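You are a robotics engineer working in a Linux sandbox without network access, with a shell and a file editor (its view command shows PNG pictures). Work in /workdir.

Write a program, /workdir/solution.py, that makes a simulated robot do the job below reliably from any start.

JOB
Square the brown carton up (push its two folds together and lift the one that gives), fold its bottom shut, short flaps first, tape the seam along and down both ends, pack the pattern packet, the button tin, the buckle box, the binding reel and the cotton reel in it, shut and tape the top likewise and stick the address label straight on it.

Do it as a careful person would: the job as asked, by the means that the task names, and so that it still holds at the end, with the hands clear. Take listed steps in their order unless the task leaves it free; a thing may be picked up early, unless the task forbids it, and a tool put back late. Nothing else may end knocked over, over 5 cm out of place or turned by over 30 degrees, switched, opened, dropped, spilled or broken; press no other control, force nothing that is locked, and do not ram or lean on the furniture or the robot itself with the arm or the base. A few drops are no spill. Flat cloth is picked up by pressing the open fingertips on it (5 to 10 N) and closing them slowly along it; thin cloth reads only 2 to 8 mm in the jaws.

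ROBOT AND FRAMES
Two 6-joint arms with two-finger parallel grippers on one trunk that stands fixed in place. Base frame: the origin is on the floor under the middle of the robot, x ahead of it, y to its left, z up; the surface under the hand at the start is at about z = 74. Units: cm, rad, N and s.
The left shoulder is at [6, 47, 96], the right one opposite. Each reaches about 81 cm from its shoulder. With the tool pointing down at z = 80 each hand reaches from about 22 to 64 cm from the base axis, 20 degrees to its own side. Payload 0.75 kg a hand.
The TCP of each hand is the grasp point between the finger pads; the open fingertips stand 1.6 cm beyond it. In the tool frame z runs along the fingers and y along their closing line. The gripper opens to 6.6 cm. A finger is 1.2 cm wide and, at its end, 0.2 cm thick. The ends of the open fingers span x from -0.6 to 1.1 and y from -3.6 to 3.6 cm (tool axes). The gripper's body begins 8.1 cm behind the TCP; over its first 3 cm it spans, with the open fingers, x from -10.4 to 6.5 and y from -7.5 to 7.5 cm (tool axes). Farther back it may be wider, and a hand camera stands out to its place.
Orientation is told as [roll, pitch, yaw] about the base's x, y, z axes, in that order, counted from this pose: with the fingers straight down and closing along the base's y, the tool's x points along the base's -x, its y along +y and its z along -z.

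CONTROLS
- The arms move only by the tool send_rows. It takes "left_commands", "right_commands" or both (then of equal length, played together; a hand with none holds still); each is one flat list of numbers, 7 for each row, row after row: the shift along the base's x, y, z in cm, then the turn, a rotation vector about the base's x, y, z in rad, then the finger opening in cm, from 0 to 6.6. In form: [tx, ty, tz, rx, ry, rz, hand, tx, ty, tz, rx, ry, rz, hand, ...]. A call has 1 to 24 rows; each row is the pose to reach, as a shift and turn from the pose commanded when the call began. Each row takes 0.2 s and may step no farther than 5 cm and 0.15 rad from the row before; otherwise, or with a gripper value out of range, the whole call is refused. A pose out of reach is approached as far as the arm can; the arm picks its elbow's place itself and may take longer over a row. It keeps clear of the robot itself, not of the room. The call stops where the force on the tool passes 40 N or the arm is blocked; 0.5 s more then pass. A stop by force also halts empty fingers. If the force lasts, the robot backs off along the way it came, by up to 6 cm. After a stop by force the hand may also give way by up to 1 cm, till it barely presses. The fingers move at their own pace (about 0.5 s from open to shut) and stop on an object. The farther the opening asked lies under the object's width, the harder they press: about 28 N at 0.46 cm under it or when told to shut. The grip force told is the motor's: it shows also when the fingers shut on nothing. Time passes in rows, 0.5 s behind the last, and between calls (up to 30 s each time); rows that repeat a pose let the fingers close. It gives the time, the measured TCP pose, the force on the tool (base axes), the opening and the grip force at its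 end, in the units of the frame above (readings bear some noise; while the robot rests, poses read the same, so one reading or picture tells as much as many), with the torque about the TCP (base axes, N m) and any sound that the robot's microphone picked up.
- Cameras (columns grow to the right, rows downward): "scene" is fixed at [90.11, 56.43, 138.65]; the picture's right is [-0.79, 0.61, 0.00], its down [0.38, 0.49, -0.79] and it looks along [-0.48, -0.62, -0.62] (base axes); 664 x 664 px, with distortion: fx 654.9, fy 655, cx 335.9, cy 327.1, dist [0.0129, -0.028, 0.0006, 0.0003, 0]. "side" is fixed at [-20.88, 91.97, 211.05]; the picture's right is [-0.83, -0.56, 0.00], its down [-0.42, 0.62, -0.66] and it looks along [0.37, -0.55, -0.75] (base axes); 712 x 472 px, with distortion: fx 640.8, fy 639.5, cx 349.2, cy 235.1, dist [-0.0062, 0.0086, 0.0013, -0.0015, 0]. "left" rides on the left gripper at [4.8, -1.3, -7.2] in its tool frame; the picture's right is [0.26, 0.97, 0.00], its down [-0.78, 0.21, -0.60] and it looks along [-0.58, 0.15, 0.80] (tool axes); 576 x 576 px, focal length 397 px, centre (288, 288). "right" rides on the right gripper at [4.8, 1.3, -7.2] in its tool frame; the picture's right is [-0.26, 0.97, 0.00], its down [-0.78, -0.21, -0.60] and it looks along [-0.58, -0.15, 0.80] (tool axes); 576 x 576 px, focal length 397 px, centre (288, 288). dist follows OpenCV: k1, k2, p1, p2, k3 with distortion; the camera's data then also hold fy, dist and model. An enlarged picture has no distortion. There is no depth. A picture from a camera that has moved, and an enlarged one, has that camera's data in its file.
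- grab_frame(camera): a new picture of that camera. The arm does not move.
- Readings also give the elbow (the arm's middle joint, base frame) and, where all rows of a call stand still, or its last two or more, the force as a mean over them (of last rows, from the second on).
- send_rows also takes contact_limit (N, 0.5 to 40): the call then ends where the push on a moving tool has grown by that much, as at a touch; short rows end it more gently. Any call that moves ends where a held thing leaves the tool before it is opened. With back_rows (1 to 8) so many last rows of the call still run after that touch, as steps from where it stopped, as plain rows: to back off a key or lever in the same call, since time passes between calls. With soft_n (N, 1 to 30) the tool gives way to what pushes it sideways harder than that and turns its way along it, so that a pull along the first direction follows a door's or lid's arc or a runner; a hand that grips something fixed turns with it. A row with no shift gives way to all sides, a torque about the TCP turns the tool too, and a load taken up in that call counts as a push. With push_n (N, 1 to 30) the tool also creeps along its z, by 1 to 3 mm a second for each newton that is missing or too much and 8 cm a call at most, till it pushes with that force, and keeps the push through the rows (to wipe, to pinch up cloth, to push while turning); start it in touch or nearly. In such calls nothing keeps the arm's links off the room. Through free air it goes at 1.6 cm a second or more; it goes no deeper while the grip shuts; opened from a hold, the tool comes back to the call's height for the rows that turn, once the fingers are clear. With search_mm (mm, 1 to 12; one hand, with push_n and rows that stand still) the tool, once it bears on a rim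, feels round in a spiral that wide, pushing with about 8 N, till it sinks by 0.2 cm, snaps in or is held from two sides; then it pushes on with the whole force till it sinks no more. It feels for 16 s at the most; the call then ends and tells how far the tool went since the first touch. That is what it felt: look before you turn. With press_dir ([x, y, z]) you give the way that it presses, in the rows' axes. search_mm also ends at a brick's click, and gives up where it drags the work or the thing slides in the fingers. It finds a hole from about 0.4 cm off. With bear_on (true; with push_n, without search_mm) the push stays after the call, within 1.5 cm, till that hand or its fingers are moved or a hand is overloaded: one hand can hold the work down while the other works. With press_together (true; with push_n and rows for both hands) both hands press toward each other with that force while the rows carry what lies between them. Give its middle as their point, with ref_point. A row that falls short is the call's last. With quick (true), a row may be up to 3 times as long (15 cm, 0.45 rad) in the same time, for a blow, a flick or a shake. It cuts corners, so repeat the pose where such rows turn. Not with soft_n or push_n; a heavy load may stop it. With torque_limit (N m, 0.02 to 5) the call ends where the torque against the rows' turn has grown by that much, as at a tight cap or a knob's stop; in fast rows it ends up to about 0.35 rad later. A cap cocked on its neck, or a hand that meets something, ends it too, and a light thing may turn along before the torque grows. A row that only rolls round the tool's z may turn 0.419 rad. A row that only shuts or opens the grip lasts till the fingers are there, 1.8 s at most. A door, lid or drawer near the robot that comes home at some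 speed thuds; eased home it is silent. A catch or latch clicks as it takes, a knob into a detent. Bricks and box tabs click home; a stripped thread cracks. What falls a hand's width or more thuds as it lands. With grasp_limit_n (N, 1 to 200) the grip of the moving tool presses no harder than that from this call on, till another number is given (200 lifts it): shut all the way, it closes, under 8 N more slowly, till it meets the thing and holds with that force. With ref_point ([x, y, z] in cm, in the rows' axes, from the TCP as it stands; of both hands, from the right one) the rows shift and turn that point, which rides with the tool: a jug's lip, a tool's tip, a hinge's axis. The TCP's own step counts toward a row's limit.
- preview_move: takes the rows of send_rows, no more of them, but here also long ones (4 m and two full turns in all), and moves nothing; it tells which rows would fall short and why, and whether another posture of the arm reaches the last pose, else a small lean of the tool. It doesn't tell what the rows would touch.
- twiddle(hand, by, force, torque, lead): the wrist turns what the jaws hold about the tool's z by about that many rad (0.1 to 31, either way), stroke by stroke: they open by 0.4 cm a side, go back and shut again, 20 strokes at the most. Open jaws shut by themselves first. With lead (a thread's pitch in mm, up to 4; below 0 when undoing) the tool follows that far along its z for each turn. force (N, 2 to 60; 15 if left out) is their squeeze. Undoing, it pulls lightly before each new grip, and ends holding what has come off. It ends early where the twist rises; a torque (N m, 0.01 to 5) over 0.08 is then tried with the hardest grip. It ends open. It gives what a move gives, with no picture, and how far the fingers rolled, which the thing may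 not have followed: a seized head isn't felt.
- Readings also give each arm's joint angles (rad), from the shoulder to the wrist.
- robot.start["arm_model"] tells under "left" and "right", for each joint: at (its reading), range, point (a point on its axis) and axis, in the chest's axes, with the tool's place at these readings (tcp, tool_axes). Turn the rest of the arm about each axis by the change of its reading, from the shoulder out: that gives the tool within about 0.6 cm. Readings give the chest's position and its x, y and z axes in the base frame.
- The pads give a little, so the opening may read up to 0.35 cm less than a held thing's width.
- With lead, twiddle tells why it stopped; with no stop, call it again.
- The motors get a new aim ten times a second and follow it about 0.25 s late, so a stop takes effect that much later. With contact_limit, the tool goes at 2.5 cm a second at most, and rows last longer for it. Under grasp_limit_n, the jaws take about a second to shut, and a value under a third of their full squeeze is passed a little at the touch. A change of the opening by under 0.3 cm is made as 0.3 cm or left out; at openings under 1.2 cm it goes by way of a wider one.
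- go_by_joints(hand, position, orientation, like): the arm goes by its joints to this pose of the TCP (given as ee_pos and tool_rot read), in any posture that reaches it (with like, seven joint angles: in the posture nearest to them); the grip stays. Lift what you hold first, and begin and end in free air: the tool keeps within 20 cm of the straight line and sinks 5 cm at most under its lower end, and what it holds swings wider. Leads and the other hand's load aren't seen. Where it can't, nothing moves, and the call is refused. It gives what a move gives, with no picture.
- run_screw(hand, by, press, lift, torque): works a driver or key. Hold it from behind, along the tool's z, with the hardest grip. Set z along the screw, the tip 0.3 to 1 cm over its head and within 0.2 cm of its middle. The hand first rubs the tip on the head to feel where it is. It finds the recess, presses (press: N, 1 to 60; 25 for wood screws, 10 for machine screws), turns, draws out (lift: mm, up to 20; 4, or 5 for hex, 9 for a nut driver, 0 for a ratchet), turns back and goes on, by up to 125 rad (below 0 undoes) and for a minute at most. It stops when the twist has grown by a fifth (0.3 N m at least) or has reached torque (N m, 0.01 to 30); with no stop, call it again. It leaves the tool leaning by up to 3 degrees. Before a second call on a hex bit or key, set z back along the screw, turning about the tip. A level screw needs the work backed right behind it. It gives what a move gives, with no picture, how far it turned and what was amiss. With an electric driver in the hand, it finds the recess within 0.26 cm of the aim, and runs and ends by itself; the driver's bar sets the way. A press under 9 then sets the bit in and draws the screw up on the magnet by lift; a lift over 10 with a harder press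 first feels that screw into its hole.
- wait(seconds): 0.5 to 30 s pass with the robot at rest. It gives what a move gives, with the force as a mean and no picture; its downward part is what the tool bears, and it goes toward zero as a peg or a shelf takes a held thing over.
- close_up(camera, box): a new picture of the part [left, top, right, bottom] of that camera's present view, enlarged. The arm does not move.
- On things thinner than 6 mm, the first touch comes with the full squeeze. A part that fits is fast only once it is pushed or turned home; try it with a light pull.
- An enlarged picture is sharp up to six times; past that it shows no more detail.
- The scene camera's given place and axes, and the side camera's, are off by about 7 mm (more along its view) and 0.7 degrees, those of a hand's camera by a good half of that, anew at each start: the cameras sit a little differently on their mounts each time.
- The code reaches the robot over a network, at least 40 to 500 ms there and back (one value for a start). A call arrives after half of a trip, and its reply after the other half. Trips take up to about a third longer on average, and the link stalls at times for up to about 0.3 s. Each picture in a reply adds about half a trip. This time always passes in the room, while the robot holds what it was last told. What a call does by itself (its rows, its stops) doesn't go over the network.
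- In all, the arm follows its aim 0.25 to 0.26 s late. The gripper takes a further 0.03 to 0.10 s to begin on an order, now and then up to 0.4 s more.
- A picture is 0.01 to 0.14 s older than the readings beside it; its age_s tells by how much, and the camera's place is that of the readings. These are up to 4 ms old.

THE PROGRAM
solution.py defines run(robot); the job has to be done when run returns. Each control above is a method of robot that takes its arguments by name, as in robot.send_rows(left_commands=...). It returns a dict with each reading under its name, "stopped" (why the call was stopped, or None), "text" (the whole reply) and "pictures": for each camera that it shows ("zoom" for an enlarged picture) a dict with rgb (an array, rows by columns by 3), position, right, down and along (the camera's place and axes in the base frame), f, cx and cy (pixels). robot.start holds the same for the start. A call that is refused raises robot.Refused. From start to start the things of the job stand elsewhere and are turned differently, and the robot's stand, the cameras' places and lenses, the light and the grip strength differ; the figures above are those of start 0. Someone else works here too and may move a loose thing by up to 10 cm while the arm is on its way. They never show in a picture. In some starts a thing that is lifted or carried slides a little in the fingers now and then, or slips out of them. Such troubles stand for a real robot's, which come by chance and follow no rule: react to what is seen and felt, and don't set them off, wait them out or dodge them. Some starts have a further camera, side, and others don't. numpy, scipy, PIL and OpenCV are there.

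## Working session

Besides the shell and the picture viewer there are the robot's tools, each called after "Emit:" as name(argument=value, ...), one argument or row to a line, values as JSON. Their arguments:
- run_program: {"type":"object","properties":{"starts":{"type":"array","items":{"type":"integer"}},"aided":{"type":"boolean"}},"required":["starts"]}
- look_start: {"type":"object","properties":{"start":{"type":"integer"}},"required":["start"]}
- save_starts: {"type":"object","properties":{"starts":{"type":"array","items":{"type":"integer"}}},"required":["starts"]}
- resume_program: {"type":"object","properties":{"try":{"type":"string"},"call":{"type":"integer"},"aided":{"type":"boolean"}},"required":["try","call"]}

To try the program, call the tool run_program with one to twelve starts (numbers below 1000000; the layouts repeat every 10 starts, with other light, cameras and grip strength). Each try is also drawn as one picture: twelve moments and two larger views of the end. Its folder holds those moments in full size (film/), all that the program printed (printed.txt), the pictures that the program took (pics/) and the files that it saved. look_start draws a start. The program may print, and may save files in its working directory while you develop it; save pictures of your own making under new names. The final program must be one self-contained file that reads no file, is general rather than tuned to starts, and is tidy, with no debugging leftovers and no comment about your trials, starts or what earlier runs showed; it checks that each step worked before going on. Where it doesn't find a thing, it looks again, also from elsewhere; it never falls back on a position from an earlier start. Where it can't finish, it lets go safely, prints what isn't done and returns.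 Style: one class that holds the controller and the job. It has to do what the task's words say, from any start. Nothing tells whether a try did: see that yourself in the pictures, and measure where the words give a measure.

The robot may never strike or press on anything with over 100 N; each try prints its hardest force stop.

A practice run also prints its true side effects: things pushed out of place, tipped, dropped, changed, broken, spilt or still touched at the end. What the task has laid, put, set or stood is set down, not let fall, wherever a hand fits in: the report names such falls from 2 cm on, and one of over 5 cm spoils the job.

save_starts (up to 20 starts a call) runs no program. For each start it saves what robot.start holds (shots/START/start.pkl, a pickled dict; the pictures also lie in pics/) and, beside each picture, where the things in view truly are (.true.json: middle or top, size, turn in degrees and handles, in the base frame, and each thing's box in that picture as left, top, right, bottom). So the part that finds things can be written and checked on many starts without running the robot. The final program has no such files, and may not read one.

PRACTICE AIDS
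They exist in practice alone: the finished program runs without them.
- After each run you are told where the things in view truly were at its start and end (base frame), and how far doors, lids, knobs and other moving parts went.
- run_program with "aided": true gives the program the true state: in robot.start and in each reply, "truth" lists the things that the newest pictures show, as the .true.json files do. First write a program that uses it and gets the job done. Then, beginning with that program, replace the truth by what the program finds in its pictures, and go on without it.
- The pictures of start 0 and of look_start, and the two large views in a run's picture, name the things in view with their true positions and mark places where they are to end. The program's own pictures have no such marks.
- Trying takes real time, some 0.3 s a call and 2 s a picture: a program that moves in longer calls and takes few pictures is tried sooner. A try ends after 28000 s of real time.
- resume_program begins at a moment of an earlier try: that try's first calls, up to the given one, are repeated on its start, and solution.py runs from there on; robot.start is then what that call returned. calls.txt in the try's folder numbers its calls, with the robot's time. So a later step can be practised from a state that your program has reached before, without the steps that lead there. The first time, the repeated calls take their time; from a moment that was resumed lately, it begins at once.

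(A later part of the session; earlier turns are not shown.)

Emit:
run_program(
  starts=[130,122,136,132,137,139,140,141,143,144,145,148],
  aided=true,
)

```text
start 130: the program ran to its end; ended at 752 s after 543 calls; force stops 0; side effects: none; picture: runs/068_start130/film.png
truly, at the start (base frame, cm): brown carton middle [40.7, -2.8, 74.2], turned -97.0 degrees; pattern packet middle [46.2, 17.1, 75.9], turned -180.0 degrees; brown carton inside top [36.2, -2.3, 81.8], turned -97.0 degrees; button tin middle [51.3, 26.0, 76.1], turned 176.0 degrees; buckle box middle [42.3, 26.6, 76.0], turned 168.0 degrees; binding reel middle [51.9, 34.6, 76.0], turned 176.0 degrees; cotton reel middle [42.9, 35.2, 77.4], turned 176.0 degrees; address label middle [48.9, -53.2, 82.4], turned -94.0 degrees; goods board middle [46.9, 27.9, 74.4], turned 176.0 degrees; brown carton back bottom flap middle [30.1, -16.7, 75.1], turned to 0.0 degrees (shut 90.0, open 0.0); brown carton back wall middle [39.0, -17.7, 75.1], turned to 178.0 degrees (shut 90.0, open 0.0); brown carton front bottom flap middle [31.8, -1.8, 74.2], turned to 0.0 degrees (shut 90.0, open 0.0); brown carton left bottom flap middle [32.6, 1.6, 74.8], turned to 0.0 degrees (shut 90.0, open 0.0); brown carton left wall middle [41.1, 0.6, 74.8], turned to 2.0 degrees (shut 90.0, open 0.0); brown carton back top flap middle [47.8, -18.7, 75.1], turned to 0.0 degrees (shut 90.0, open 0.0); brown carton front top flap middle [49.5, -3.9, 74.2], turned to 0.0 degrees (shut 90.0, open 0.0)
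truly, at the end (base frame, cm): brown carton middle [42.9, 1.2, 79.2], turned -30.0 degrees; pattern packet middle [37.2, -4.5, 75.7], turned 150.0 degrees; button tin middle [40.2, -6.3, 77.9], turned -155.0 degrees; buckle box middle [34.7, -3.2, 77.8], turned 150.0 degrees; binding reel middle [39.9, -6.1, 80.2], turned -154.0 degrees; cotton reel middle [45.0, -8.7, 77.2], turned -66.0 degrees; address label middle [37.4, -7.8, 84.5], turned -120.0 degrees; label feeder middle [51.5, -53.4, 78.6], turned -94.0 degrees; red tape gun middle [47.7, -40.4, 77.8], turned 2.0 degrees; packing tool board middle [47.0, -46.2, 74.4], turned -94.0 degrees; goods board middle [46.9, 27.9, 74.4], turned 176.0 degrees
truly, parts that move: brown carton back bottom flap turns from 90 (shut) to 0 (open) degrees: 0 at the start, -6 to 90.3 on the way, 90 at the end; brown carton back wall turns from 90 (shut) to 0 (open) degrees: 178 at the start, 45 to 178 on the way, 91.1 at the end; brown carton front bottom flap turns from 90 (shut) to 0 (open) degrees: 0 at the start, -4 to 90.3 on the way, 90 at the end; brown carton left bottom flap turns from 90 (shut) to 0 (open) degrees: 0 at the start, 0 to 126.2 on the way, 89.7 at the end; brown carton left wall turns from 90 (shut) to 0 (open) degrees: 2 at the start, 2 to 135 on the way, 88.9 at the end; brown carton back top flap turns from 90 (shut) to 0 (open) degrees: 0 at the start, -39.8 to 90.4 on the way, 90.2 at the end; brown carton front top flap turns from 90 (shut) to 0 (open) degrees: 0 at the start, -38 to 90.3 on the way, 90.3 at the end; brown carton left top flap turns from 90 (shut) to 0 (open) degrees: 0 at the start, 0 to 128.5 on the way, 90 at the end

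start 122: the program ran to its end; ended at 1026 s after 541 calls; force stops 0; side effects: none; picture: runs/068_start122/film.png
truly, at the start (base frame, cm): brown carton middle [33.8, 10.3, 74.2], turned -79.0 degrees; pattern packet middle [55.6, 39.4, 75.9], turned -146.0 degrees; brown carton inside top [29.4, 9.4, 81.8], turned -79.0 degrees; button tin middle [54.8, 49.6, 76.1], turned -150.0 degrees; buckle box middle [47.1, 45.0, 76.0], turned -158.0 degrees; binding reel middle [50.5, 57.0, 76.0], turned -150.0 degrees; cotton reel middle [42.7, 52.4, 77.4], turned -150.0 degrees; address label middle [42.4, -40.0, 82.4], turned -95.0 degrees; brown carton front bottom flap middle [25.1, 8.5, 74.2], turned to 0.0 degrees (shut 90.0, open 0.0); brown carton left bottom flap middle [24.8, 12.1, 74.8], turned to 0.0 degrees (shut 90.0, open 0.0); brown carton left wall middle [33.1, 13.7, 74.8], turned to 2.0 degrees (shut 90.0, open 0.0); brown carton back bottom flap middle [28.0, -6.2, 75.1], turned to 0.0 degrees (shut 90.0, open 0.0); brown carton back wall middle [36.7, -4.4, 75.1], turned to 178.0 degrees (shut 90.0, open 0.0); brown carton front top flap middle [42.5, 12.0, 74.2], turned to 0.0 degrees (shut 90.0, open 0.0); brown carton left top flap middle [41.5, 15.3, 74.8], turned to 0.0 degrees (shut 90.0, open 0.0); brown carton back top flap middle [45.4, -2.7, 75.1], turned to 0.0 degrees (shut 90.0, open 0.0)
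truly, at the end (base frame, cm): brown carton middle [42.9, 0.5, 79.2], turned -25.0 degrees; pattern packet middle [37.1, -5.3, 75.7], turned -24.0 degrees; brown carton inside top [39.6, -6.4, 74.8], turned -25.0 degrees; button tin middle [41.2, -7.3, 77.9], turned -144.0 degrees; buckle box middle [35.1, -4.5, 77.8], turned 155.0 degrees; binding reel middle [40.6, -7.0, 80.2], turned -159.0 degrees; cotton reel middle [46.1, -9.6, 77.2], turned -71.0 degrees; address label middle [38.6, -9.7, 84.5], turned -116.0 degrees; label feeder middle [45.0, -40.2, 78.6], turned -95.0 degrees; goods board middle [50.2, 48.7, 74.4], turned -150.0 degrees; packing tool board middle [40.5, -33.0, 74.4], turned -95.0 degrees; red tape gun middle [41.5, -27.0, 77.8], turned 5.0 degrees
truly, parts that move: brown carton front bottom flap turns from 90 (shut) to 0 (open) degrees: 0 at the start, -1.1 to 90.4 on the way, 90 at the end; brown carton left bottom flap turns from 90 (shut) to 0 (open) degrees: 0 at the start, 0 to 126.9 on the way, 89.7 at the end; brown carton left wall turns from 90 (shut) to 0 (open) degrees: 2 at the start, 2 to 135 on the way, 89.4 at the end; brown carton back bottom flap turns from 90 (shut) to 0 (open) degrees: 0 at the start, -6 to 90.3 on the way, 90 at the end; brown carton back wall turns from 90 (shut) to 0 (open) degrees: 178 at the start, 45 to 178 on the way, 90.6 at the end; brown carton front top flap turns from 90 (shut) to 0 (open) degrees: 0 at the start, -41.6 to 90.3 on the way, 90.1 at the end; brown carton left top flap turns from 90 (shut) to 0 (open) degrees: 0 at the start, 0 to 126 on the way, 89.8 at the end; brown carton back top flap turns from 90 (shut) to 0 (open) degrees: 0 at the start, -44.1 to 90.4 on the way,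 90.1 at the end

start 136: the program ran to its end; ended at 791 s after 546 calls; force stops 0; side effects: none; picture: runs/068_start136/film.png
truly, at the start (base frame, cm): brown carton middle [45.3, 10.4, 74.2], turned -87.0 degrees; pattern packet middle [59.3, 35.2, 75.9], turned -84.0 degrees; brown carton inside top [40.8, 10.1, 81.8], turned -87.0 degrees; button tin middle [50.0, 39.4, 76.1], turned -88.0 degrees; buckle box middle [50.3, 30.4, 76.0], turned -96.0 degrees; binding reel middle [41.4, 39.1, 76.0], turned -88.0 degrees; cotton reel middle [41.7, 30.1, 77.4], turned -88.0 degrees; address label middle [54.8, -41.4, 82.4], turned -86.0 degrees; brown carton back bottom flap middle [37.2, -5.1, 75.1], turned to 0.0 degrees (shut 90.0, open 0.0); brown carton front bottom flap middle [36.4, 9.9, 74.2], turned to 0.0 degrees (shut 90.0, open 0.0); brown carton back wall middle [46.1, -4.6, 75.1], turned to 178.0 degrees (shut 90.0, open 0.0); brown carton left bottom flap middle [36.6, 13.4, 74.8], turned to 0.0 degrees (shut 90.0, open 0.0); brown carton left wall middle [45.1, 13.9, 74.8], turned to 2.0 degrees (shut 90.0, open 0.0); brown carton back top flap middle [55.0, -4.1, 75.1], turned to 0.0 degrees (shut 90.0, open 0.0); brown carton front top flap middle [54.2, 10.9, 74.2], turned to 0.0 degrees (shut 90.0, open 0.0); brown carton left top flap middle [53.6, 14.3, 74.8], turned to 0.0 degrees (shut 90.0, open 0.0)
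truly, at the end (base frame, cm): brown carton middle [43.1, 0.2, 79.2], turned -29.0 degrees; pattern packet middle [37.3, -5.4, 75.7], turned -29.0 degrees; button tin middle [40.6, -7.4, 77.9], turned -71.0 degrees; buckle box middle [35.1, -4.4, 77.8], turned -29.0 degrees; binding reel middle [40.4, -7.1, 80.2], turned -74.0 degrees; cotton reel middle [45.5, -10.1, 77.2], turned 0.0 degrees; address label middle [37.9, -9.5, 84.5], turned -120.0 degrees; goods board middle [48.5, 34.8, 74.4], turned -88.0 degrees; label feeder middle [57.4, -41.2, 78.6], turned -86.0 degrees; packing tool board middle [51.9, -34.7, 74.4], turned -86.0 degrees
truly, parts that move: brown carton back bottom flap turns from 90 (shut) to 0 (open) degrees: 0 at the start, -6.5 to 90.3 on the way, 90 at the end; brown carton front bottom flap turns from 90 (shut) to 0 (open) degrees: 0 at the start, -2.1 to 90.3 on the way, 90 at the end; brown carton back wall turns from 90 (shut) to 0 (open) degrees: 178 at the start, 45 to 178 on the way, 91.1 at the end; brown carton left bottom flap turns from 90 (shut) to 0 (open) degrees: 0 at the start, 0 to 127.7 on the way, 89.7 at the end; brown carton left wall turns from 90 (shut) to 0 (open) degrees: 2 at the start, 2 to 135 on the way, 88.9 at the end; brown carton back top flap turns from 90 (shut) to 0 (open) degrees: 0 at the start, -39.8 to 90.4 on the way, 90.1 at the end; brown carton front top flap turns from 90 (shut) to 0 (open) degrees: 0 at the start, -38.8 to 90.3 on the way, 90.3 at the end; brown carton left top flap turns from 90 (shut) to 0 (open) degrees: 0 at the start, 0 to 128.5 on the way, 90 at the end

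start 132: the program ran to its end; ended at 783 s after 550 calls; force stops 0; side effects: none; picture: runs/068_start132/film.png
truly, at the start (base frame, cm): brown carton middle [33.8, 10.2, 74.2], turned -79.0 degrees; pattern packet middle [55.6, 39.4, 75.9], turned -146.0 degrees; brown carton inside top [29.5, 9.4, 81.8], turned -79.0 degrees; button tin middle [54.9, 49.6, 76.1], turned -150.0 degrees; buckle box middle [47.1, 45.0, 76.0], turned -158.0 degrees; binding reel middle [50.5, 57.0, 76.0], turned -150.0 degrees; cotton reel middle [42.7, 52.4, 77.4], turned -150.0 degrees; address label middle [42.4, -40.0, 82.4], turned -95.0 degrees; brown carton front bottom flap middle [25.1, 8.5, 74.2], turned to 0.0 degrees (shut 90.0, open 0.0); brown carton back bottom flap middle [28.0, -6.2, 75.1], turned to 0.0 degrees (shut 90.0, open 0.0); brown carton left bottom flap middle [24.8, 12.0, 74.8], turned to 0.0 degrees (shut 90.0, open 0.0); brown carton back wall middle [36.7, -4.5, 75.1], turned to 178.0 degrees (shut 90.0, open 0.0); brown carton left wall middle [33.1, 13.7, 74.8], turned to 2.0 degrees (shut 90.0, open 0.0); brown carton front top flap middle [42.5, 12.0, 74.2], turned to 0.0 degrees (shut 90.0, open 0.0); brown carton left top flap middle [41.5, 15.3, 74.8], turned to 0.0 degrees (shut 90.0, open 0.0); brown carton back top flap middle [45.4, -2.7, 75.1], turned to 0.0 degrees (shut 90.0, open 0.0)
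truly, at the end (base frame, cm): brown carton middle [40.6, 1.6, 79.2], turned -36.0 degrees; pattern packet middle [34.0, -3.3, 75.7], turned -35.0 degrees; button tin middle [37.2, -5.9, 77.9], turned -154.0 degrees; buckle box middle [31.9, -2.0, 77.8], turned 145.0 degrees; binding reel middle [37.1, -5.7, 80.2], turned -169.0 degrees; cotton reel middle [42.0, -9.1, 77.2], turned -75.0 degrees; address label middle [34.5, -7.2, 84.5], turned -126.0 degrees; label feeder middle [45.0, -40.2, 78.6], turned -95.0 degrees; goods board middle [50.2, 48.7, 74.4], turned -150.0 degrees; packing tool board middle [40.5, -33.0, 74.4], turned -95.0 degrees; red tape gun middle [41.0, -27.3, 77.8], turned 5.0 degrees
truly, parts that move: brown carton front bottom flap turns from 90 (shut) to 0 (open) degrees: 0 at the start, -2.1 to 90.4 on the way, 90 at the end; brown carton back bottom flap turns from 90 (shut) to 0 (open) degrees: 0 at the start, -6 to 90.3 on the way, 90 at the end; brown carton left bottom flap turns from 90 (shut) to 0 (open) degrees: 0 at the start, 0 to 127.6 on the way, 89.7 at the end; brown carton back wall turns from 90 (shut) to 0 (open) degrees: 178 at the start, 45 to 178 on the way, 91.2 at the end; brown carton left wall turns from 90 (shut) to 0 (open) degrees: 2 at the start, 2 to 135 on the way, 88.8 at the end; brown carton front top flap turns from 90 (shut) to 0 (open) degrees: 0 at the start, -40.9 to 90.3 on the way, 90.3 at the end; brown carton left top flap turns from 90 (shut) to 0 (open) degrees: 0 at the start, 0 to 128.2 on the way, 90 at the end; brown carton back top flap turns from 90 (shut) to 0 (open) degrees: 0 at the start, -45.4 to 90.4 on the way, 90.2 at the end

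start 137: the program ran to its end; ended at 791 s after 537 calls; force stops 0; side effects: none; picture: runs/068_start137/film.png
truly, at the start (base frame, cm): brown carton middle [39.0, 0.1, 74.2], turned -99.0 degrees; pattern packet middle [54.8, 49.2, 75.9], turned -7.0 degrees; brown carton inside top [34.6, 0.8, 81.8], turned -99.0 degrees; button tin middle [48.7, 41.0, 76.1], turned -11.0 degrees; buckle box middle [57.6, 39.4, 76.0], turned -19.0 degrees; binding reel middle [47.2, 32.6, 76.0], turned -11.0 degrees; cotton reel middle [56.0, 30.9, 77.4], turned -11.0 degrees; address label middle [46.8, -48.1, 82.4], turned -90.0 degrees; brown carton back wall middle [36.7, -14.7, 75.1], turned to 178.0 degrees (shut 90.0, open 0.0); brown carton back bottom flap middle [27.9, -13.3, 75.1], turned to 0.0 degrees (shut 90.0, open 0.0); brown carton front bottom flap middle [30.2, 1.5, 74.2], turned to 0.0 degrees (shut 90.0, open 0.0); brown carton left wall middle [39.5, 3.6, 74.8], turned to 2.0 degrees (shut 90.0, open 0.0); brown carton back top flap middle [45.5, -16.0, 75.1], turned to 0.0 degrees (shut 90.0, open 0.0); brown carton left bottom flap middle [31.1, 4.9, 74.8], turned to 0.0 degrees (shut 90.0, open 0.0); brown carton front top flap middle [47.7, -1.2, 74.2], turned to 0.0 degrees (shut 90.0, open 0.0); goods board middle [52.9, 38.6, 74.4], turned -11.0 degrees
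truly, at the end (base frame, cm): brown carton middle [43.4, 0.8, 79.2], turned -29.0 degrees; pattern packet middle [38.0, -4.9, 75.7], turned -28.0 degrees; brown carton inside top [39.7, -5.9, 74.8], turned -29.0 degrees; button tin middle [41.2, -6.5, 77.9], turned 6.0 degrees; binding reel middle [40.7, -6.5, 80.2], turned 5.0 degrees; cotton reel middle [45.9, -9.6, 77.2], turned 18.0 degrees; address label middle [38.1, -8.5, 84.5], turned -119.0 degrees; label feeder middle [49.4, -48.2, 78.6], turned -90.0 degrees; packing tool board middle [44.4, -41.3, 74.4], turned -90.0 degrees; red tape gun middle [44.8, -35.5, 77.8], turned 7.0 degrees; goods board middle [52.9, 38.6, 74.4], turned -11.0 degrees
truly, parts that move: brown carton back wall turns from 90 (shut) to 0 (open) degrees: 178 at the start, 45 to 178 on the way, 91.1 at the end; brown carton back bottom flap turns from 90 (shut) to 0 (open) degrees: 0 at the start, -6 to 90.3 on the way, 90 at the end; brown carton front bottom flap turns from 90 (shut) to 0 (open) degrees: 0 at the start, -2.8 to 90.3 on the way, 90 at the end; brown carton left wall turns from 90 (shut) to 0 (open) degrees: 2 at the start, 2 to 135 on the way, 88.9 at the end; brown carton back top flap turns from 90 (shut) to 0 (open) degrees: 0 at the start, -46.2 to 90.4 on the way, 90.2 at the end; brown carton left bottom flap turns from 90 (shut) to 0 (open) degrees: 0 at the start, 0 to 127.4 on the way, 89.7 at the end; brown carton front top flap turns from 90 (shut) to 0 (open) degrees: 0 at the start, -41.4 to 90.3 on the way, 90.3 at the end; brown carton left top flap turns from 90 (shut) to 0 (open) degrees: 0 at the start, 0 to 128.8 on the way, 90 at the end

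start 139: the program ran to its end; ended at 815 s after 547 calls; force stops 0; side effects: none; picture: runs/068_start139/film.png
truly, at the start (base frame, cm): brown carton middle [39.8, -5.5, 74.2], turned -107.0 degrees; pattern packet middle [45.8, 25.9, 75.9], turned 138.0 degrees; brown carton inside top [35.5, -4.3, 81.8], turned -107.0 degrees; button tin middle [55.6, 29.1, 76.1], turned 134.0 degrees; buckle box middle [49.3, 35.6, 76.0], turned 126.0 degrees; binding reel middle [61.7, 35.1, 76.0], turned 134.0 degrees; cotton reel middle [55.5, 41.5, 77.4], turned 134.0 degrees; address label middle [46.0, -55.3, 82.4], turned -91.0 degrees; brown carton left bottom flap middle [32.7, 0.3, 74.8], turned to 0.0 degrees (shut 90.0, open 0.0); brown carton front bottom flap middle [31.3, -3.0, 74.2], turned to 0.0 degrees (shut 90.0, open 0.0); brown carton left wall middle [40.8, -2.2, 74.8], turned to 2.0 degrees (shut 90.0, open 0.0); brown carton back bottom flap middle [27.0, -17.3, 75.1], turned to 0.0 degrees (shut 90.0, open 0.0); brown carton back wall middle [35.5, -19.9, 75.1], turned to 178.0 degrees (shut 90.0, open 0.0); brown carton left top flap middle [48.9, -4.6, 74.8], turned to 0.0 degrees (shut 90.0, open 0.0); brown carton front top flap middle [48.3, -8.1, 74.2], turned to 0.0 degrees (shut 90.0, open 0.0); brown carton back top flap middle [44.0, -22.5, 75.1], turned to 0.0 degrees (shut 90.0, open 0.0)
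truly, at the end (base frame, cm): brown carton middle [43.9, 1.1, 79.2], turned -29.0 degrees; pattern packet middle [38.2, -4.6, 75.7], turned 150.0 degrees; brown carton inside top [40.1, -5.6, 74.8], turned -29.0 degrees; button tin middle [41.5, -6.7, 77.9], turned 164.0 degrees; buckle box middle [36.0, -3.4, 77.8], turned 150.0 degrees; binding reel middle [41.2, -6.5, 80.2], turned 149.0 degrees; cotton reel middle [46.4, -9.3, 77.2], turned 177.0 degrees; address label middle [38.4, -8.5, 84.5], turned -119.0 degrees; label feeder middle [48.6, -55.3, 78.6], turned -91.0 degrees; red tape gun middle [43.7, -41.8, 77.8], turned 12.0 degrees; packing tool board middle [43.6, -48.4, 74.4], turned -91.0 degrees; goods board middle [53.6, 33.4, 74.4], turned 134.0 degrees
truly, parts that move: brown carton left bottom flap turns from 90 (shut) to 0 (open) degrees: 0 at the start, 0 to 127.2 on the way, 89.7 at the end; brown carton front bottom flap turns from 90 (shut) to 0 (open) degrees: 0 at the start, -0.5 to 90.3 on the way, 90 at the end; brown carton left wall turns from 90 (shut) to 0 (open) degrees: 2 at the start, 2 to 135 on the way, 88.8 at the end; brown carton back bottom flap turns from 90 (shut) to 0 (open) degrees: 0 at the start, -7.2 to 90.3 on the way, 90 at the end; brown carton back wall turns from 90 (shut) to 0 (open) degrees: 178 at the start, 45 to 178 on the way, 91.2 at the end; brown carton left top flap turns from 90 (shut) to 0 (open) degrees: 0 at the start, 0 to 128.7 on the way, 90 at the end; brown carton front top flap turns from 90 (shut) to 0 (open) degrees: 0 at the start, -41.4 to 90.3 on the way, 90.3 at the end; brown carton back top flap turns from 90 (shut) to 0 (open) degrees: 0 at the start, -42.2 to 90.4 on the way,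 90.1 at the end
solution.py:1762: RuntimeWarning: invalid value encountered in arccos
  c,G=(vec(*x[:2],x[3]),turn(UP,x[2])) if len(x)==4 else DEV.s.held_gun(DEV.s.pose('right'),x); err=f"gun err{(c-t['centre'])@G} tilt {np.degrees(np.arccos(G[2,2])):.0f}/{t['tilt']} yaw {t['yaw']}"

start 140: the program ran to its end; ended at 771 s after 387 calls; force stops 0; side effects: none; picture: runs/068_start140/film.png
truly, at the start (base frame, cm): brown carton middle [40.7, -2.8, 74.2], turned -97.0 degrees; pattern packet middle [46.2, 17.1, 75.9], turned -180.0 degrees; brown carton inside top [36.2, -2.3, 81.8], turned -97.0 degrees; button tin middle [51.3, 26.0, 76.1], turned 176.0 degrees; buckle box middle [42.3, 26.6, 76.0], turned 168.0 degrees; binding reel middle [51.9, 34.6, 76.0], turned 176.0 degrees; cotton reel middle [42.9, 35.2, 77.4], turned 176.0 degrees; address label middle [48.9, -53.2, 82.4], turned -94.0 degrees; brown carton front bottom flap middle [31.8, -1.8, 74.2], turned to 0.0 degrees (shut 90.0, open 0.0); brown carton back bottom flap middle [30.1, -16.7, 75.1], turned to 0.0 degrees (shut 90.0, open 0.0); brown carton left bottom flap middle [32.6, 1.6, 74.8], turned to 0.0 degrees (shut 90.0, open 0.0); brown carton back wall middle [39.0, -17.7, 75.1], turned to 178.0 degrees (shut 90.0, open 0.0); brown carton left wall middle [41.1, 0.6, 74.8], turned to 2.0 degrees (shut 90.0, open 0.0); brown carton right bottom flap middle [30.1, -20.3, 74.4], turned to -0.0 degrees (shut 90.0, open 0.0); brown carton right wall middle [38.6, -21.2, 74.4], turned to 2.0 degrees (shut 90.0, open 0.0); brown carton front top flap middle [49.5, -3.9, 74.2], turned to 0.0 degrees (shut 90.0, open 0.0)
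truly, at the end (base frame, cm): brown carton middle [36.6, -12.1, 86.6], turned -26.0 degrees; pattern packet middle [46.2, 17.1, 75.9], turned -180.0 degrees; brown carton inside top [40.0, -5.2, 91.1], turned -26.0 degrees; button tin middle [51.3, 26.0, 76.1], turned 176.0 degrees; buckle box middle [42.3, 26.6, 76.0], turned 168.0 degrees; binding reel middle [51.9, 34.6, 76.0], turned 176.0 degrees; cotton reel middle [42.9, 35.2, 77.4], turned 176.0 degrees; address label middle [49.0, -53.2, 82.4], turned -94.0 degrees; label feeder middle [51.5, -53.4, 78.6], turned -94.0 degrees; red tape gun middle [47.3, -40.5, 77.8], turned 3.0 degrees; packing tool board middle [47.0, -46.2, 74.4], turned -94.0 degrees; goods board middle [46.9, 27.9, 74.4], turned 176.0 degrees
truly, parts that move: brown carton front bottom flap turns from 90 (shut) to 0 (open) degrees: 0 at the start, -0.7 to 90.3 on the way, 89.8 at the end; brown carton back bottom flap turns from 90 (shut) to 0 (open) degrees: 0 at the start, -6.1 to 90.3 on the way, 90.3 at the end; brown carton left bottom flap turns from 90 (shut) to 0 (open) degrees: 0 at the start, 0 to 126.9 on the way, 90 at the end; brown carton back wall turns from 90 (shut) to 0 (open) degrees: 178 at the start, 45 to 178 on the way, 92.6 at the end; brown carton left wall turns from 90 (shut) to 0 (open) degrees: 2 at the start, 2 to 135 on the way, 87.4 at the end; brown carton right bottom flap turns from 90 (shut) to 0 (open) degrees: -0 at the start, -0 to 127.5 on the way, 90 at the end; brown carton right wall turns from 90 (shut) to 0 (open) degrees: 2 at the start, 2 to 135 on the way, 87.4 at the end; brown carton front top flap turns from 90 (shut) to 0 (open) degrees: 0 at the start, -0.1 to 2.1 on the way,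 0.1 at the end

start 141: the program ran to its end; ended at 860 s after 539 calls; force stops 0; side effects: none; picture: runs/068_start141/film.png
truly, at the start (base frame, cm): brown carton middle [44.7, -0.1, 74.2], turned -100.0 degrees; pattern packet middle [43.7, 30.0, 75.9], turned 135.0 degrees; brown carton inside top [40.3, 0.7, 81.8], turned -100.0 degrees; button tin middle [53.6, 32.7, 76.1], turned 131.0 degrees; buckle box middle [47.7, 39.5, 76.0], turned 123.0 degrees; binding reel middle [60.1, 38.3, 76.0], turned 131.0 degrees; cotton reel middle [54.2, 45.1, 77.4], turned 131.0 degrees; address label middle [51.3, -50.7, 82.4], turned -91.0 degrees; brown carton front bottom flap middle [35.9, 1.4, 74.2], turned to 0.0 degrees (shut 90.0, open 0.0); brown carton left bottom flap middle [36.9, 4.8, 74.8], turned to 0.0 degrees (shut 90.0, open 0.0); brown carton back bottom flap middle [33.4, -13.3, 75.1], turned to 0.0 degrees (shut 90.0, open 0.0); brown carton left wall middle [45.3, 3.4, 74.8], turned to 2.0 degrees (shut 90.0, open 0.0); brown carton back wall middle [42.1, -14.8, 75.1], turned to 178.0 degrees (shut 90.0, open 0.0); brown carton left top flap middle [53.6, 1.9, 74.8], turned to 0.0 degrees (shut 90.0, open 0.0); brown carton front top flap middle [53.4, -1.6, 74.2], turned to 0.0 degrees (shut 90.0, open 0.0); brown carton back top flap middle [50.9, -16.4, 75.1], turned to 0.0 degrees (shut 90.0, open 0.0)
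truly, at the end (base frame, cm): brown carton middle [42.1, 0.9, 79.2], turned -32.0 degrees; pattern packet middle [35.9, -4.2, 75.7], turned 148.0 degrees; brown carton inside top [38.0, -5.6, 74.8], turned -32.0 degrees; button tin middle [39.3, -6.5, 77.9], turned 145.0 degrees; buckle box middle [33.9, -3.2, 77.8], turned 148.0 degrees; binding reel middle [39.1, -6.3, 80.2], turned 144.0 degrees; cotton reel middle [44.0, -9.4, 77.2], turned 157.0 degrees; address label middle [36.4, -8.5, 84.5], turned -123.0 degrees; label feeder middle [53.9, -50.7, 78.6], turned -91.0 degrees; packing tool board middle [48.9, -43.9, 74.4], turned -91.0 degrees; red tape gun middle [48.1, -36.9, 77.8], turned 18.0 degrees; goods board middle [51.9, 37.1, 74.4], turned 131.0 degrees
truly, parts that move: brown carton front bottom flap turns from 90 (shut) to 0 (open) degrees: 0 at the start, -1.6 to 90.3 on the way, 90 at the end; brown carton left bottom flap turns from 90 (shut) to 0 (open) degrees: 0 at the start, 0 to 126.8 on the way, 89.7 at the end; brown carton back bottom flap turns from 90 (shut) to 0 (open) degrees: 0 at the start, -5.8 to 90.3 on the way, 90 at the end; brown carton left wall turns from 90 (shut) to 0 (open) degrees: 2 at the start, 2 to 135 on the way, 89.1 at the end; brown carton back wall turns from 90 (shut) to 0 (open) degrees: 178 at the start, 45 to 178 on the way, 90.9 at the end; brown carton left top flap turns from 90 (shut) to 0 (open) degrees: 0 at the start, 0 to 128.6 on the way, 89.9 at the end; brown carton front top flap turns from 90 (shut) to 0 (open) degrees: 0 at the start, -40.1 to 90.3 on the way, 90.2 at the end; brown carton back top flap turns from 90 (shut) to 0 (open) degrees: 0 at the start, -42.3 to 90.4 on the way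, 90.1 at the end

start 143: the program ran to its end; ended at 802 s after 540 calls; force stops 0; side effects: none; picture: runs/068_start143/film.png
truly, at the start (base frame, cm): brown carton middle [43.0, 3.5, 74.2], turned -90.0 degrees; pattern packet middle [67.8, 29.9, 75.9], turned -129.0 degrees; brown carton inside top [38.5, 3.5, 81.8], turned -90.0 degrees; button tin middle [64.1, 39.5, 76.1], turned -133.0 degrees; buckle box middle [58.0, 32.9, 76.0], turned -141.0 degrees; binding reel middle [57.9, 45.4, 76.0], turned -133.0 degrees; cotton reel middle [51.7, 38.8, 77.4], turned -133.0 degrees; address label middle [47.5, -45.8, 82.4], turned -90.0 degrees; brown carton front bottom flap middle [34.1, 3.5, 74.2], turned to 0.0 degrees (shut 90.0, open 0.0); brown carton back bottom flap middle [34.1, -11.5, 75.1], turned to 0.0 degrees (shut 90.0, open 0.0); brown carton left bottom flap middle [34.5, 7.0, 74.8], turned to 0.0 degrees (shut 90.0, open 0.0); brown carton back wall middle [43.0, -11.5, 75.1], turned to 178.0 degrees (shut 90.0, open 0.0); brown carton left wall middle [43.0, 7.0, 74.8], turned to 2.0 degrees (shut 90.0, open 0.0); brown carton front top flap middle [51.9, 3.5, 74.2], turned to 0.0 degrees (shut 90.0, open 0.0); brown carton back top flap middle [51.9, -11.5, 75.1], turned to 0.0 degrees (shut 90.0, open 0.0); brown carton left top flap middle [51.5, 7.0, 74.8], turned to 0.0 degrees (shut 90.0, open 0.0)
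truly, at the end (base frame, cm): brown carton middle [43.3, 1.7, 79.2], turned -27.0 degrees; pattern packet middle [37.8, -4.3, 75.7], turned 155.0 degrees; button tin middle [41.3, -6.4, 77.9], turned -116.0 degrees; buckle box middle [35.4, -3.3, 77.8], turned -26.0 degrees; binding reel middle [40.8, -6.1, 80.2], turned -146.0 degrees; cotton reel middle [46.1, -8.3, 77.2], turned -86.0 degrees; address label middle [38.3, -7.9, 84.5], turned -118.0 degrees; label feeder middle [50.1, -45.8, 78.6], turned -90.0 degrees; packing tool board middle [45.0, -39.0, 74.4], turned -90.0 degrees; red tape gun middle [45.0, -32.9, 77.8], turned 12.0 degrees
truly, parts that move: brown carton front bottom flap turns from 90 (shut) to 0 (open) degrees: 0 at the start, -2.5 to 90.3 on the way, 90 at the end; brown carton back bottom flap turns from 90 (shut) to 0 (open) degrees: 0 at the start, -6.4 to 90.3 on the way, 90 at the end; brown carton left bottom flap turns from 90 (shut) to 0 (open) degrees: 0 at the start, 0 to 126.9 on the way, 89.7 at the end; brown carton back wall turns from 90 (shut) to 0 (open) degrees: 178 at the start, 45 to 178 on the way, 91.1 at the end; brown carton left wall turns from 90 (shut) to 0 (open) degrees: 2 at the start, 2 to 135 on the way, 88.9 at the end; brown carton front top flap turns from 90 (shut) to 0 (open) degrees: 0 at the start, -39.2 to 90.3 on the way, 90.3 at the end; brown carton back top flap turns from 90 (shut) to 0 (open) degrees: 0 at the start, -43.9 to 90.4 on the way, 90.2 at the end; brown carton left top flap turns from 90 (shut) to 0 (open) degrees: 0 at the start, 0 to 128.7 on the way, 90 at the end

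start 144: the program ran to its end; ended at 929 s after 545 calls; force stops 0; side effects: none; picture: runs/068_start144/film.png
truly, at the start (base frame, cm): brown carton middle [42.8, 3.5, 74.2], turned -68.0 degrees; pattern packet middle [40.3, 42.8, 75.9], turned 75.0 degrees; brown carton inside top [38.7, 1.8, 81.8], turned -68.0 degrees; button tin middle [47.5, 35.6, 76.1], turned 71.0 degrees; buckle box middle [50.5, 44.1, 76.0], turned 63.0 degrees; binding reel middle [55.7, 32.8, 76.0], turned 71.0 degrees; cotton reel middle [58.6, 41.3, 77.4], turned 71.0 degrees; address label middle [48.9, -46.9, 82.4], turned -93.0 degrees; brown carton front bottom flap middle [34.6, 0.2, 74.2], turned to 0.0 degrees (shut 90.0, open 0.0); brown carton left bottom flap middle [33.6, 3.6, 74.8], turned to 0.0 degrees (shut 90.0, open 0.0); brown carton left wall middle [41.5, 6.8, 74.8], turned to 2.0 degrees (shut 90.0, open 0.0); brown carton back bottom flap middle [40.1, -13.7, 75.1], turned to 0.0 degrees (shut 90.0, open 0.0); brown carton back wall middle [48.4, -10.4, 75.1], turned to 178.0 degrees (shut 90.0, open 0.0); brown carton left top flap middle [49.4, 9.9, 74.8], turned to 0.0 degrees (shut 90.0, open 0.0); brown carton front top flap middle [51.1, 6.8, 74.2], turned to 0.0 degrees (shut 90.0, open 0.0); brown carton back top flap middle [56.6, -7.2, 75.1], turned to 0.0 degrees (shut 90.0, open 0.0)
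truly, at the end (base frame, cm): brown carton middle [43.1, 1.4, 79.2], turned -27.0 degrees; pattern packet middle [37.6, -4.3, 75.7], turned 153.0 degrees; button tin middle [41.1, -6.4, 77.9], turned 89.0 degrees; buckle box middle [34.9, -3.2, 77.8], turned 153.0 degrees; binding reel middle [40.7, -6.2, 80.2], turned 88.0 degrees; cotton reel middle [46.2, -8.7, 77.2], turned 87.0 degrees; address label middle [38.1, -8.3, 84.5], turned -118.0 degrees; label feeder middle [51.5, -47.0, 78.6], turned -93.0 degrees; packing tool board middle [46.7, -40.0, 74.4], turned -93.0 degrees; red tape gun middle [47.3, -33.8, 77.8], turned 10.0 degrees; goods board middle [50.5, 39.3, 74.4], turned 71.0 degrees
truly, parts that move: brown carton front bottom flap turns from 90 (shut) to 0 (open) degrees: 0 at the start, -1.8 to 90.3 on the way, 90 at the end; brown carton left bottom flap turns from 90 (shut) to 0 (open) degrees: 0 at the start, 0 to 126.9 on the way, 89.7 at the end; brown carton left wall turns from 90 (shut) to 0 (open) degrees: 2 at the start, 2 to 135 on the way, 89 at the end; brown carton back bottom flap turns from 90 (shut) to 0 (open) degrees: 0 at the start, -6.8 to 90.3 on the way, 90 at the end; brown carton back wall turns from 90 (shut) to 0 (open) degrees: 178 at the start, 45 to 178 on the way, 91 at the end; brown carton left top flap turns from 90 (shut) to 0 (open) degrees: 0 at the start, 0 to 128.6 on the way, 90 at the end; brown carton front top flap turns from 90 (shut) to 0 (open) degrees: 0 at the start, -37.8 to 90.3 on the way, 90.3 at the end; brown carton back top flap turns from 90 (shut) to 0 (open) degrees: 0 at the start, -44 to 90.4 on the way, 90.1 at the end

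start 145: the program ran to its end; ended at 784 s after 545 calls; force stops 0; side effects: none; picture: runs/068_start145/film.png
truly, at the start (base frame, cm): brown carton middle [37.2, 15.5, 74.2], turned -90.0 degrees; pattern packet middle [43.7, 44.4, 75.9], turned 98.0 degrees; brown carton inside top [32.7, 15.5, 81.8], turned -90.0 degrees; button tin middle [53.2, 40.4, 76.1], turned 94.0 degrees; buckle box middle [52.6, 49.4, 76.0], turned 86.0 degrees; binding reel middle [61.7, 41.0, 76.0], turned 94.0 degrees; cotton reel middle [61.2, 50.0, 77.4], turned 94.0 degrees; address label middle [51.3, -39.7, 82.4], turned -91.0 degrees; brown carton back bottom flap middle [28.2, 0.5, 75.1], turned to 0.0 degrees (shut 90.0, open 0.0); brown carton back wall middle [37.1, 0.5, 75.1], turned to 178.0 degrees (shut 90.0, open 0.0); brown carton front bottom flap middle [28.3, 15.5, 74.2], turned to 0.0 degrees (shut 90.0, open 0.0); brown carton back top flap middle [46.0, 0.4, 75.1], turned to 0.0 degrees (shut 90.0, open 0.0); goods board middle [54.5, 45.0, 74.4], turned 94.0 degrees; brown carton left bottom flap middle [28.7, 19.0, 74.8], turned to 0.0 degrees (shut 90.0, open 0.0); brown carton left wall middle [37.2, 19.0, 74.8], turned to 2.0 degrees (shut 90.0, open 0.0); brown carton front top flap middle [46.1, 15.4, 74.2], turned to 0.0 degrees (shut 90.0, open 0.0)
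truly, at the end (base frame, cm): brown carton middle [39.4, 2.0, 79.2], turned -32.0 degrees; pattern packet middle [33.3, -3.5, 75.7], turned 149.0 degrees; brown carton inside top [35.3, -4.5, 74.8], turned -32.0 degrees; button tin middle [36.5, -5.5, 77.9], turned 122.0 degrees; buckle box middle [30.9, -2.3, 77.8], turned 149.0 degrees; binding reel middle [36.1, -5.2, 80.2], turned 107.0 degrees; cotton reel middle [41.3, -8.6, 77.2], turned 106.0 degrees; address label middle [33.4, -6.7, 84.5], turned -122.0 degrees; label feeder middle [53.9, -39.8, 78.6], turned -91.0 degrees; goods board middle [54.5, 45.0, 74.4], turned 94.0 degrees; packing tool board middle [48.8, -32.9, 74.4], turned -91.0 degrees; red tape gun middle [49.9, -28.1, 77.8], turned 9.0 degrees
truly, parts that move: brown carton back bottom flap turns from 90 (shut) to 0 (open) degrees: 0 at the start, -5.9 to 90.3 on the way, 90 at the end; brown carton back wall turns from 90 (shut) to 0 (open) degrees: 178 at the start, 45 to 178 on the way, 91 at the end; brown carton front bottom flap turns from 90 (shut) to 0 (open) degrees: 0 at the start, -2.6 to 90.3 on the way, 90 at the end; brown carton back top flap turns from 90 (shut) to 0 (open) degrees: 0 at the start, -45.7 to 90.4 on the way, 90.1 at the end; brown carton left bottom flap turns from 90 (shut) to 0 (open) degrees: 0 at the start, 0 to 127.1 on the way, 89.7 at the end; brown carton left wall turns from 90 (shut) to 0 (open) degrees: 2 at the start, 2 to 135 on the way, 89 at the end; brown carton front top flap turns from 90 (shut) to 0 (open) degrees: 0 at the start, -39.6 to 90.3 on the way, 90.2 at the end; brown carton left top flap turns from 90 (shut) to 0 (open) degrees: 0 at the start, 0 to 128.3 on the way, 89.9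 at the end
solution.py:1762: RuntimeWarning: invalid value encountered in arccos
  c,G=(vec(*x[:2],x[3]),turn(UP,x[2])) if len(x)==4 else DEV.s.held_gun(DEV.s.pose('right'),x); err=f"gun err{(c-t['centre'])@G} tilt {np.degrees(np.arccos(G[2,2])):.0f}/{t['tilt']} yaw {t['yaw']}"

start 148: the program ran to its end; ended at 1005 s after 535 calls; force stops 0; side effects: none; picture: runs/068_start148/film.png
truly, at the start (base frame, cm): brown carton middle [38.6, 11.7, 74.2], turned -83.0 degrees; pattern packet middle [55.4, 38.2, 75.9], turned -105.0 degrees; brown carton inside top [34.1, 11.1, 81.8], turned -83.0 degrees; button tin middle [48.1, 45.5, 76.1], turned -109.0 degrees; buckle box middle [45.3, 36.9, 76.0], turned -117.0 degrees; binding reel middle [40.0, 48.2, 76.0], turned -109.0 degrees; cotton reel middle [37.1, 39.7, 77.4], turned -109.0 degrees; address label middle [47.0, -39.5, 82.4], turned -89.0 degrees; brown carton back bottom flap middle [31.6, -4.3, 75.1], turned to 0.0 degrees (shut 90.0, open 0.0); brown carton back wall middle [40.4, -3.2, 75.1], turned to 178.0 degrees (shut 90.0, open 0.0); goods board middle [45.2, 41.7, 74.4], turned -109.0 degrees; brown carton back top flap middle [49.2, -2.1, 75.1], turned to 0.0 degrees (shut 90.0, open 0.0); brown carton front bottom flap middle [29.7, 10.6, 74.2], turned to 0.0 degrees (shut 90.0, open 0.0); brown carton left bottom flap middle [29.7, 14.1, 74.8], turned to 0.0 degrees (shut 90.0, open 0.0); brown carton left wall middle [38.1, 15.2, 74.8], turned to 2.0 degrees (shut 90.0, open 0.0); brown carton front top flap middle [47.4, 12.8, 74.2], turned to 0.0 degrees (shut 90.0, open 0.0)
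truly, at the end (base frame, cm): brown carton middle [40.9, 1.8, 79.2], turned -37.0 degrees; pattern packet middle [34.4, -2.9, 75.7], turned -38.0 degrees; button tin middle [37.3, -5.2, 77.9], turned -117.0 degrees; buckle box middle [32.2, -1.3, 77.8], turned -37.0 degrees; binding reel middle [37.0, -5.0, 80.2], turned -101.0 degrees; cotton reel middle [41.8, -8.7, 77.2], turned -28.0 degrees; address label middle [34.5, -7.2, 84.5], turned -127.0 degrees; label feeder middle [49.7, -39.4, 78.6], turned -89.0 degrees; goods board middle [45.2, 41.7, 74.4], turned -109.0 degrees; packing tool board middle [44.5, -32.7, 74.4], turned -89.0 degrees; red tape gun middle [44.5, -26.6, 77.8], turned 12.0 degrees
truly, parts that move: brown carton back bottom flap turns from 90 (shut) to 0 (open) degrees: 0 at the start, -7.2 to 90.3 on the way, 90 at the end; brown carton back wall turns from 90 (shut) to 0 (open) degrees: 178 at the start, 45 to 178 on the way, 91.1 at the end; brown carton back top flap turns from 90 (shut) to 0 (open) degrees: 0 at the start, -42.9 to 90.4 on the way, 90.1 at the end; brown carton front bottom flap turns from 90 (shut) to 0 (open) degrees: 0 at the start, -1.3 to 90.3 on the way, 90 at the end; brown carton left bottom flap turns from 90 (shut) to 0 (open) degrees: 0 at the start, 0 to 126.9 on the way, 89.7 at the end; brown carton left wall turns from 90 (shut) to 0 (open) degrees: 2 at the start, 2 to 135 on the way, 88.9 at the end; brown carton front top flap turns from 90 (shut) to 0 (open) degrees: 0 at the start, -41.1 to 90.3 on the way, 90.2 at the end; brown carton left top flap turns from 90 (shut) to 0 (open) degrees: 0 at the start, 0 to 128.5 on the way, 89.9 at the end
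```

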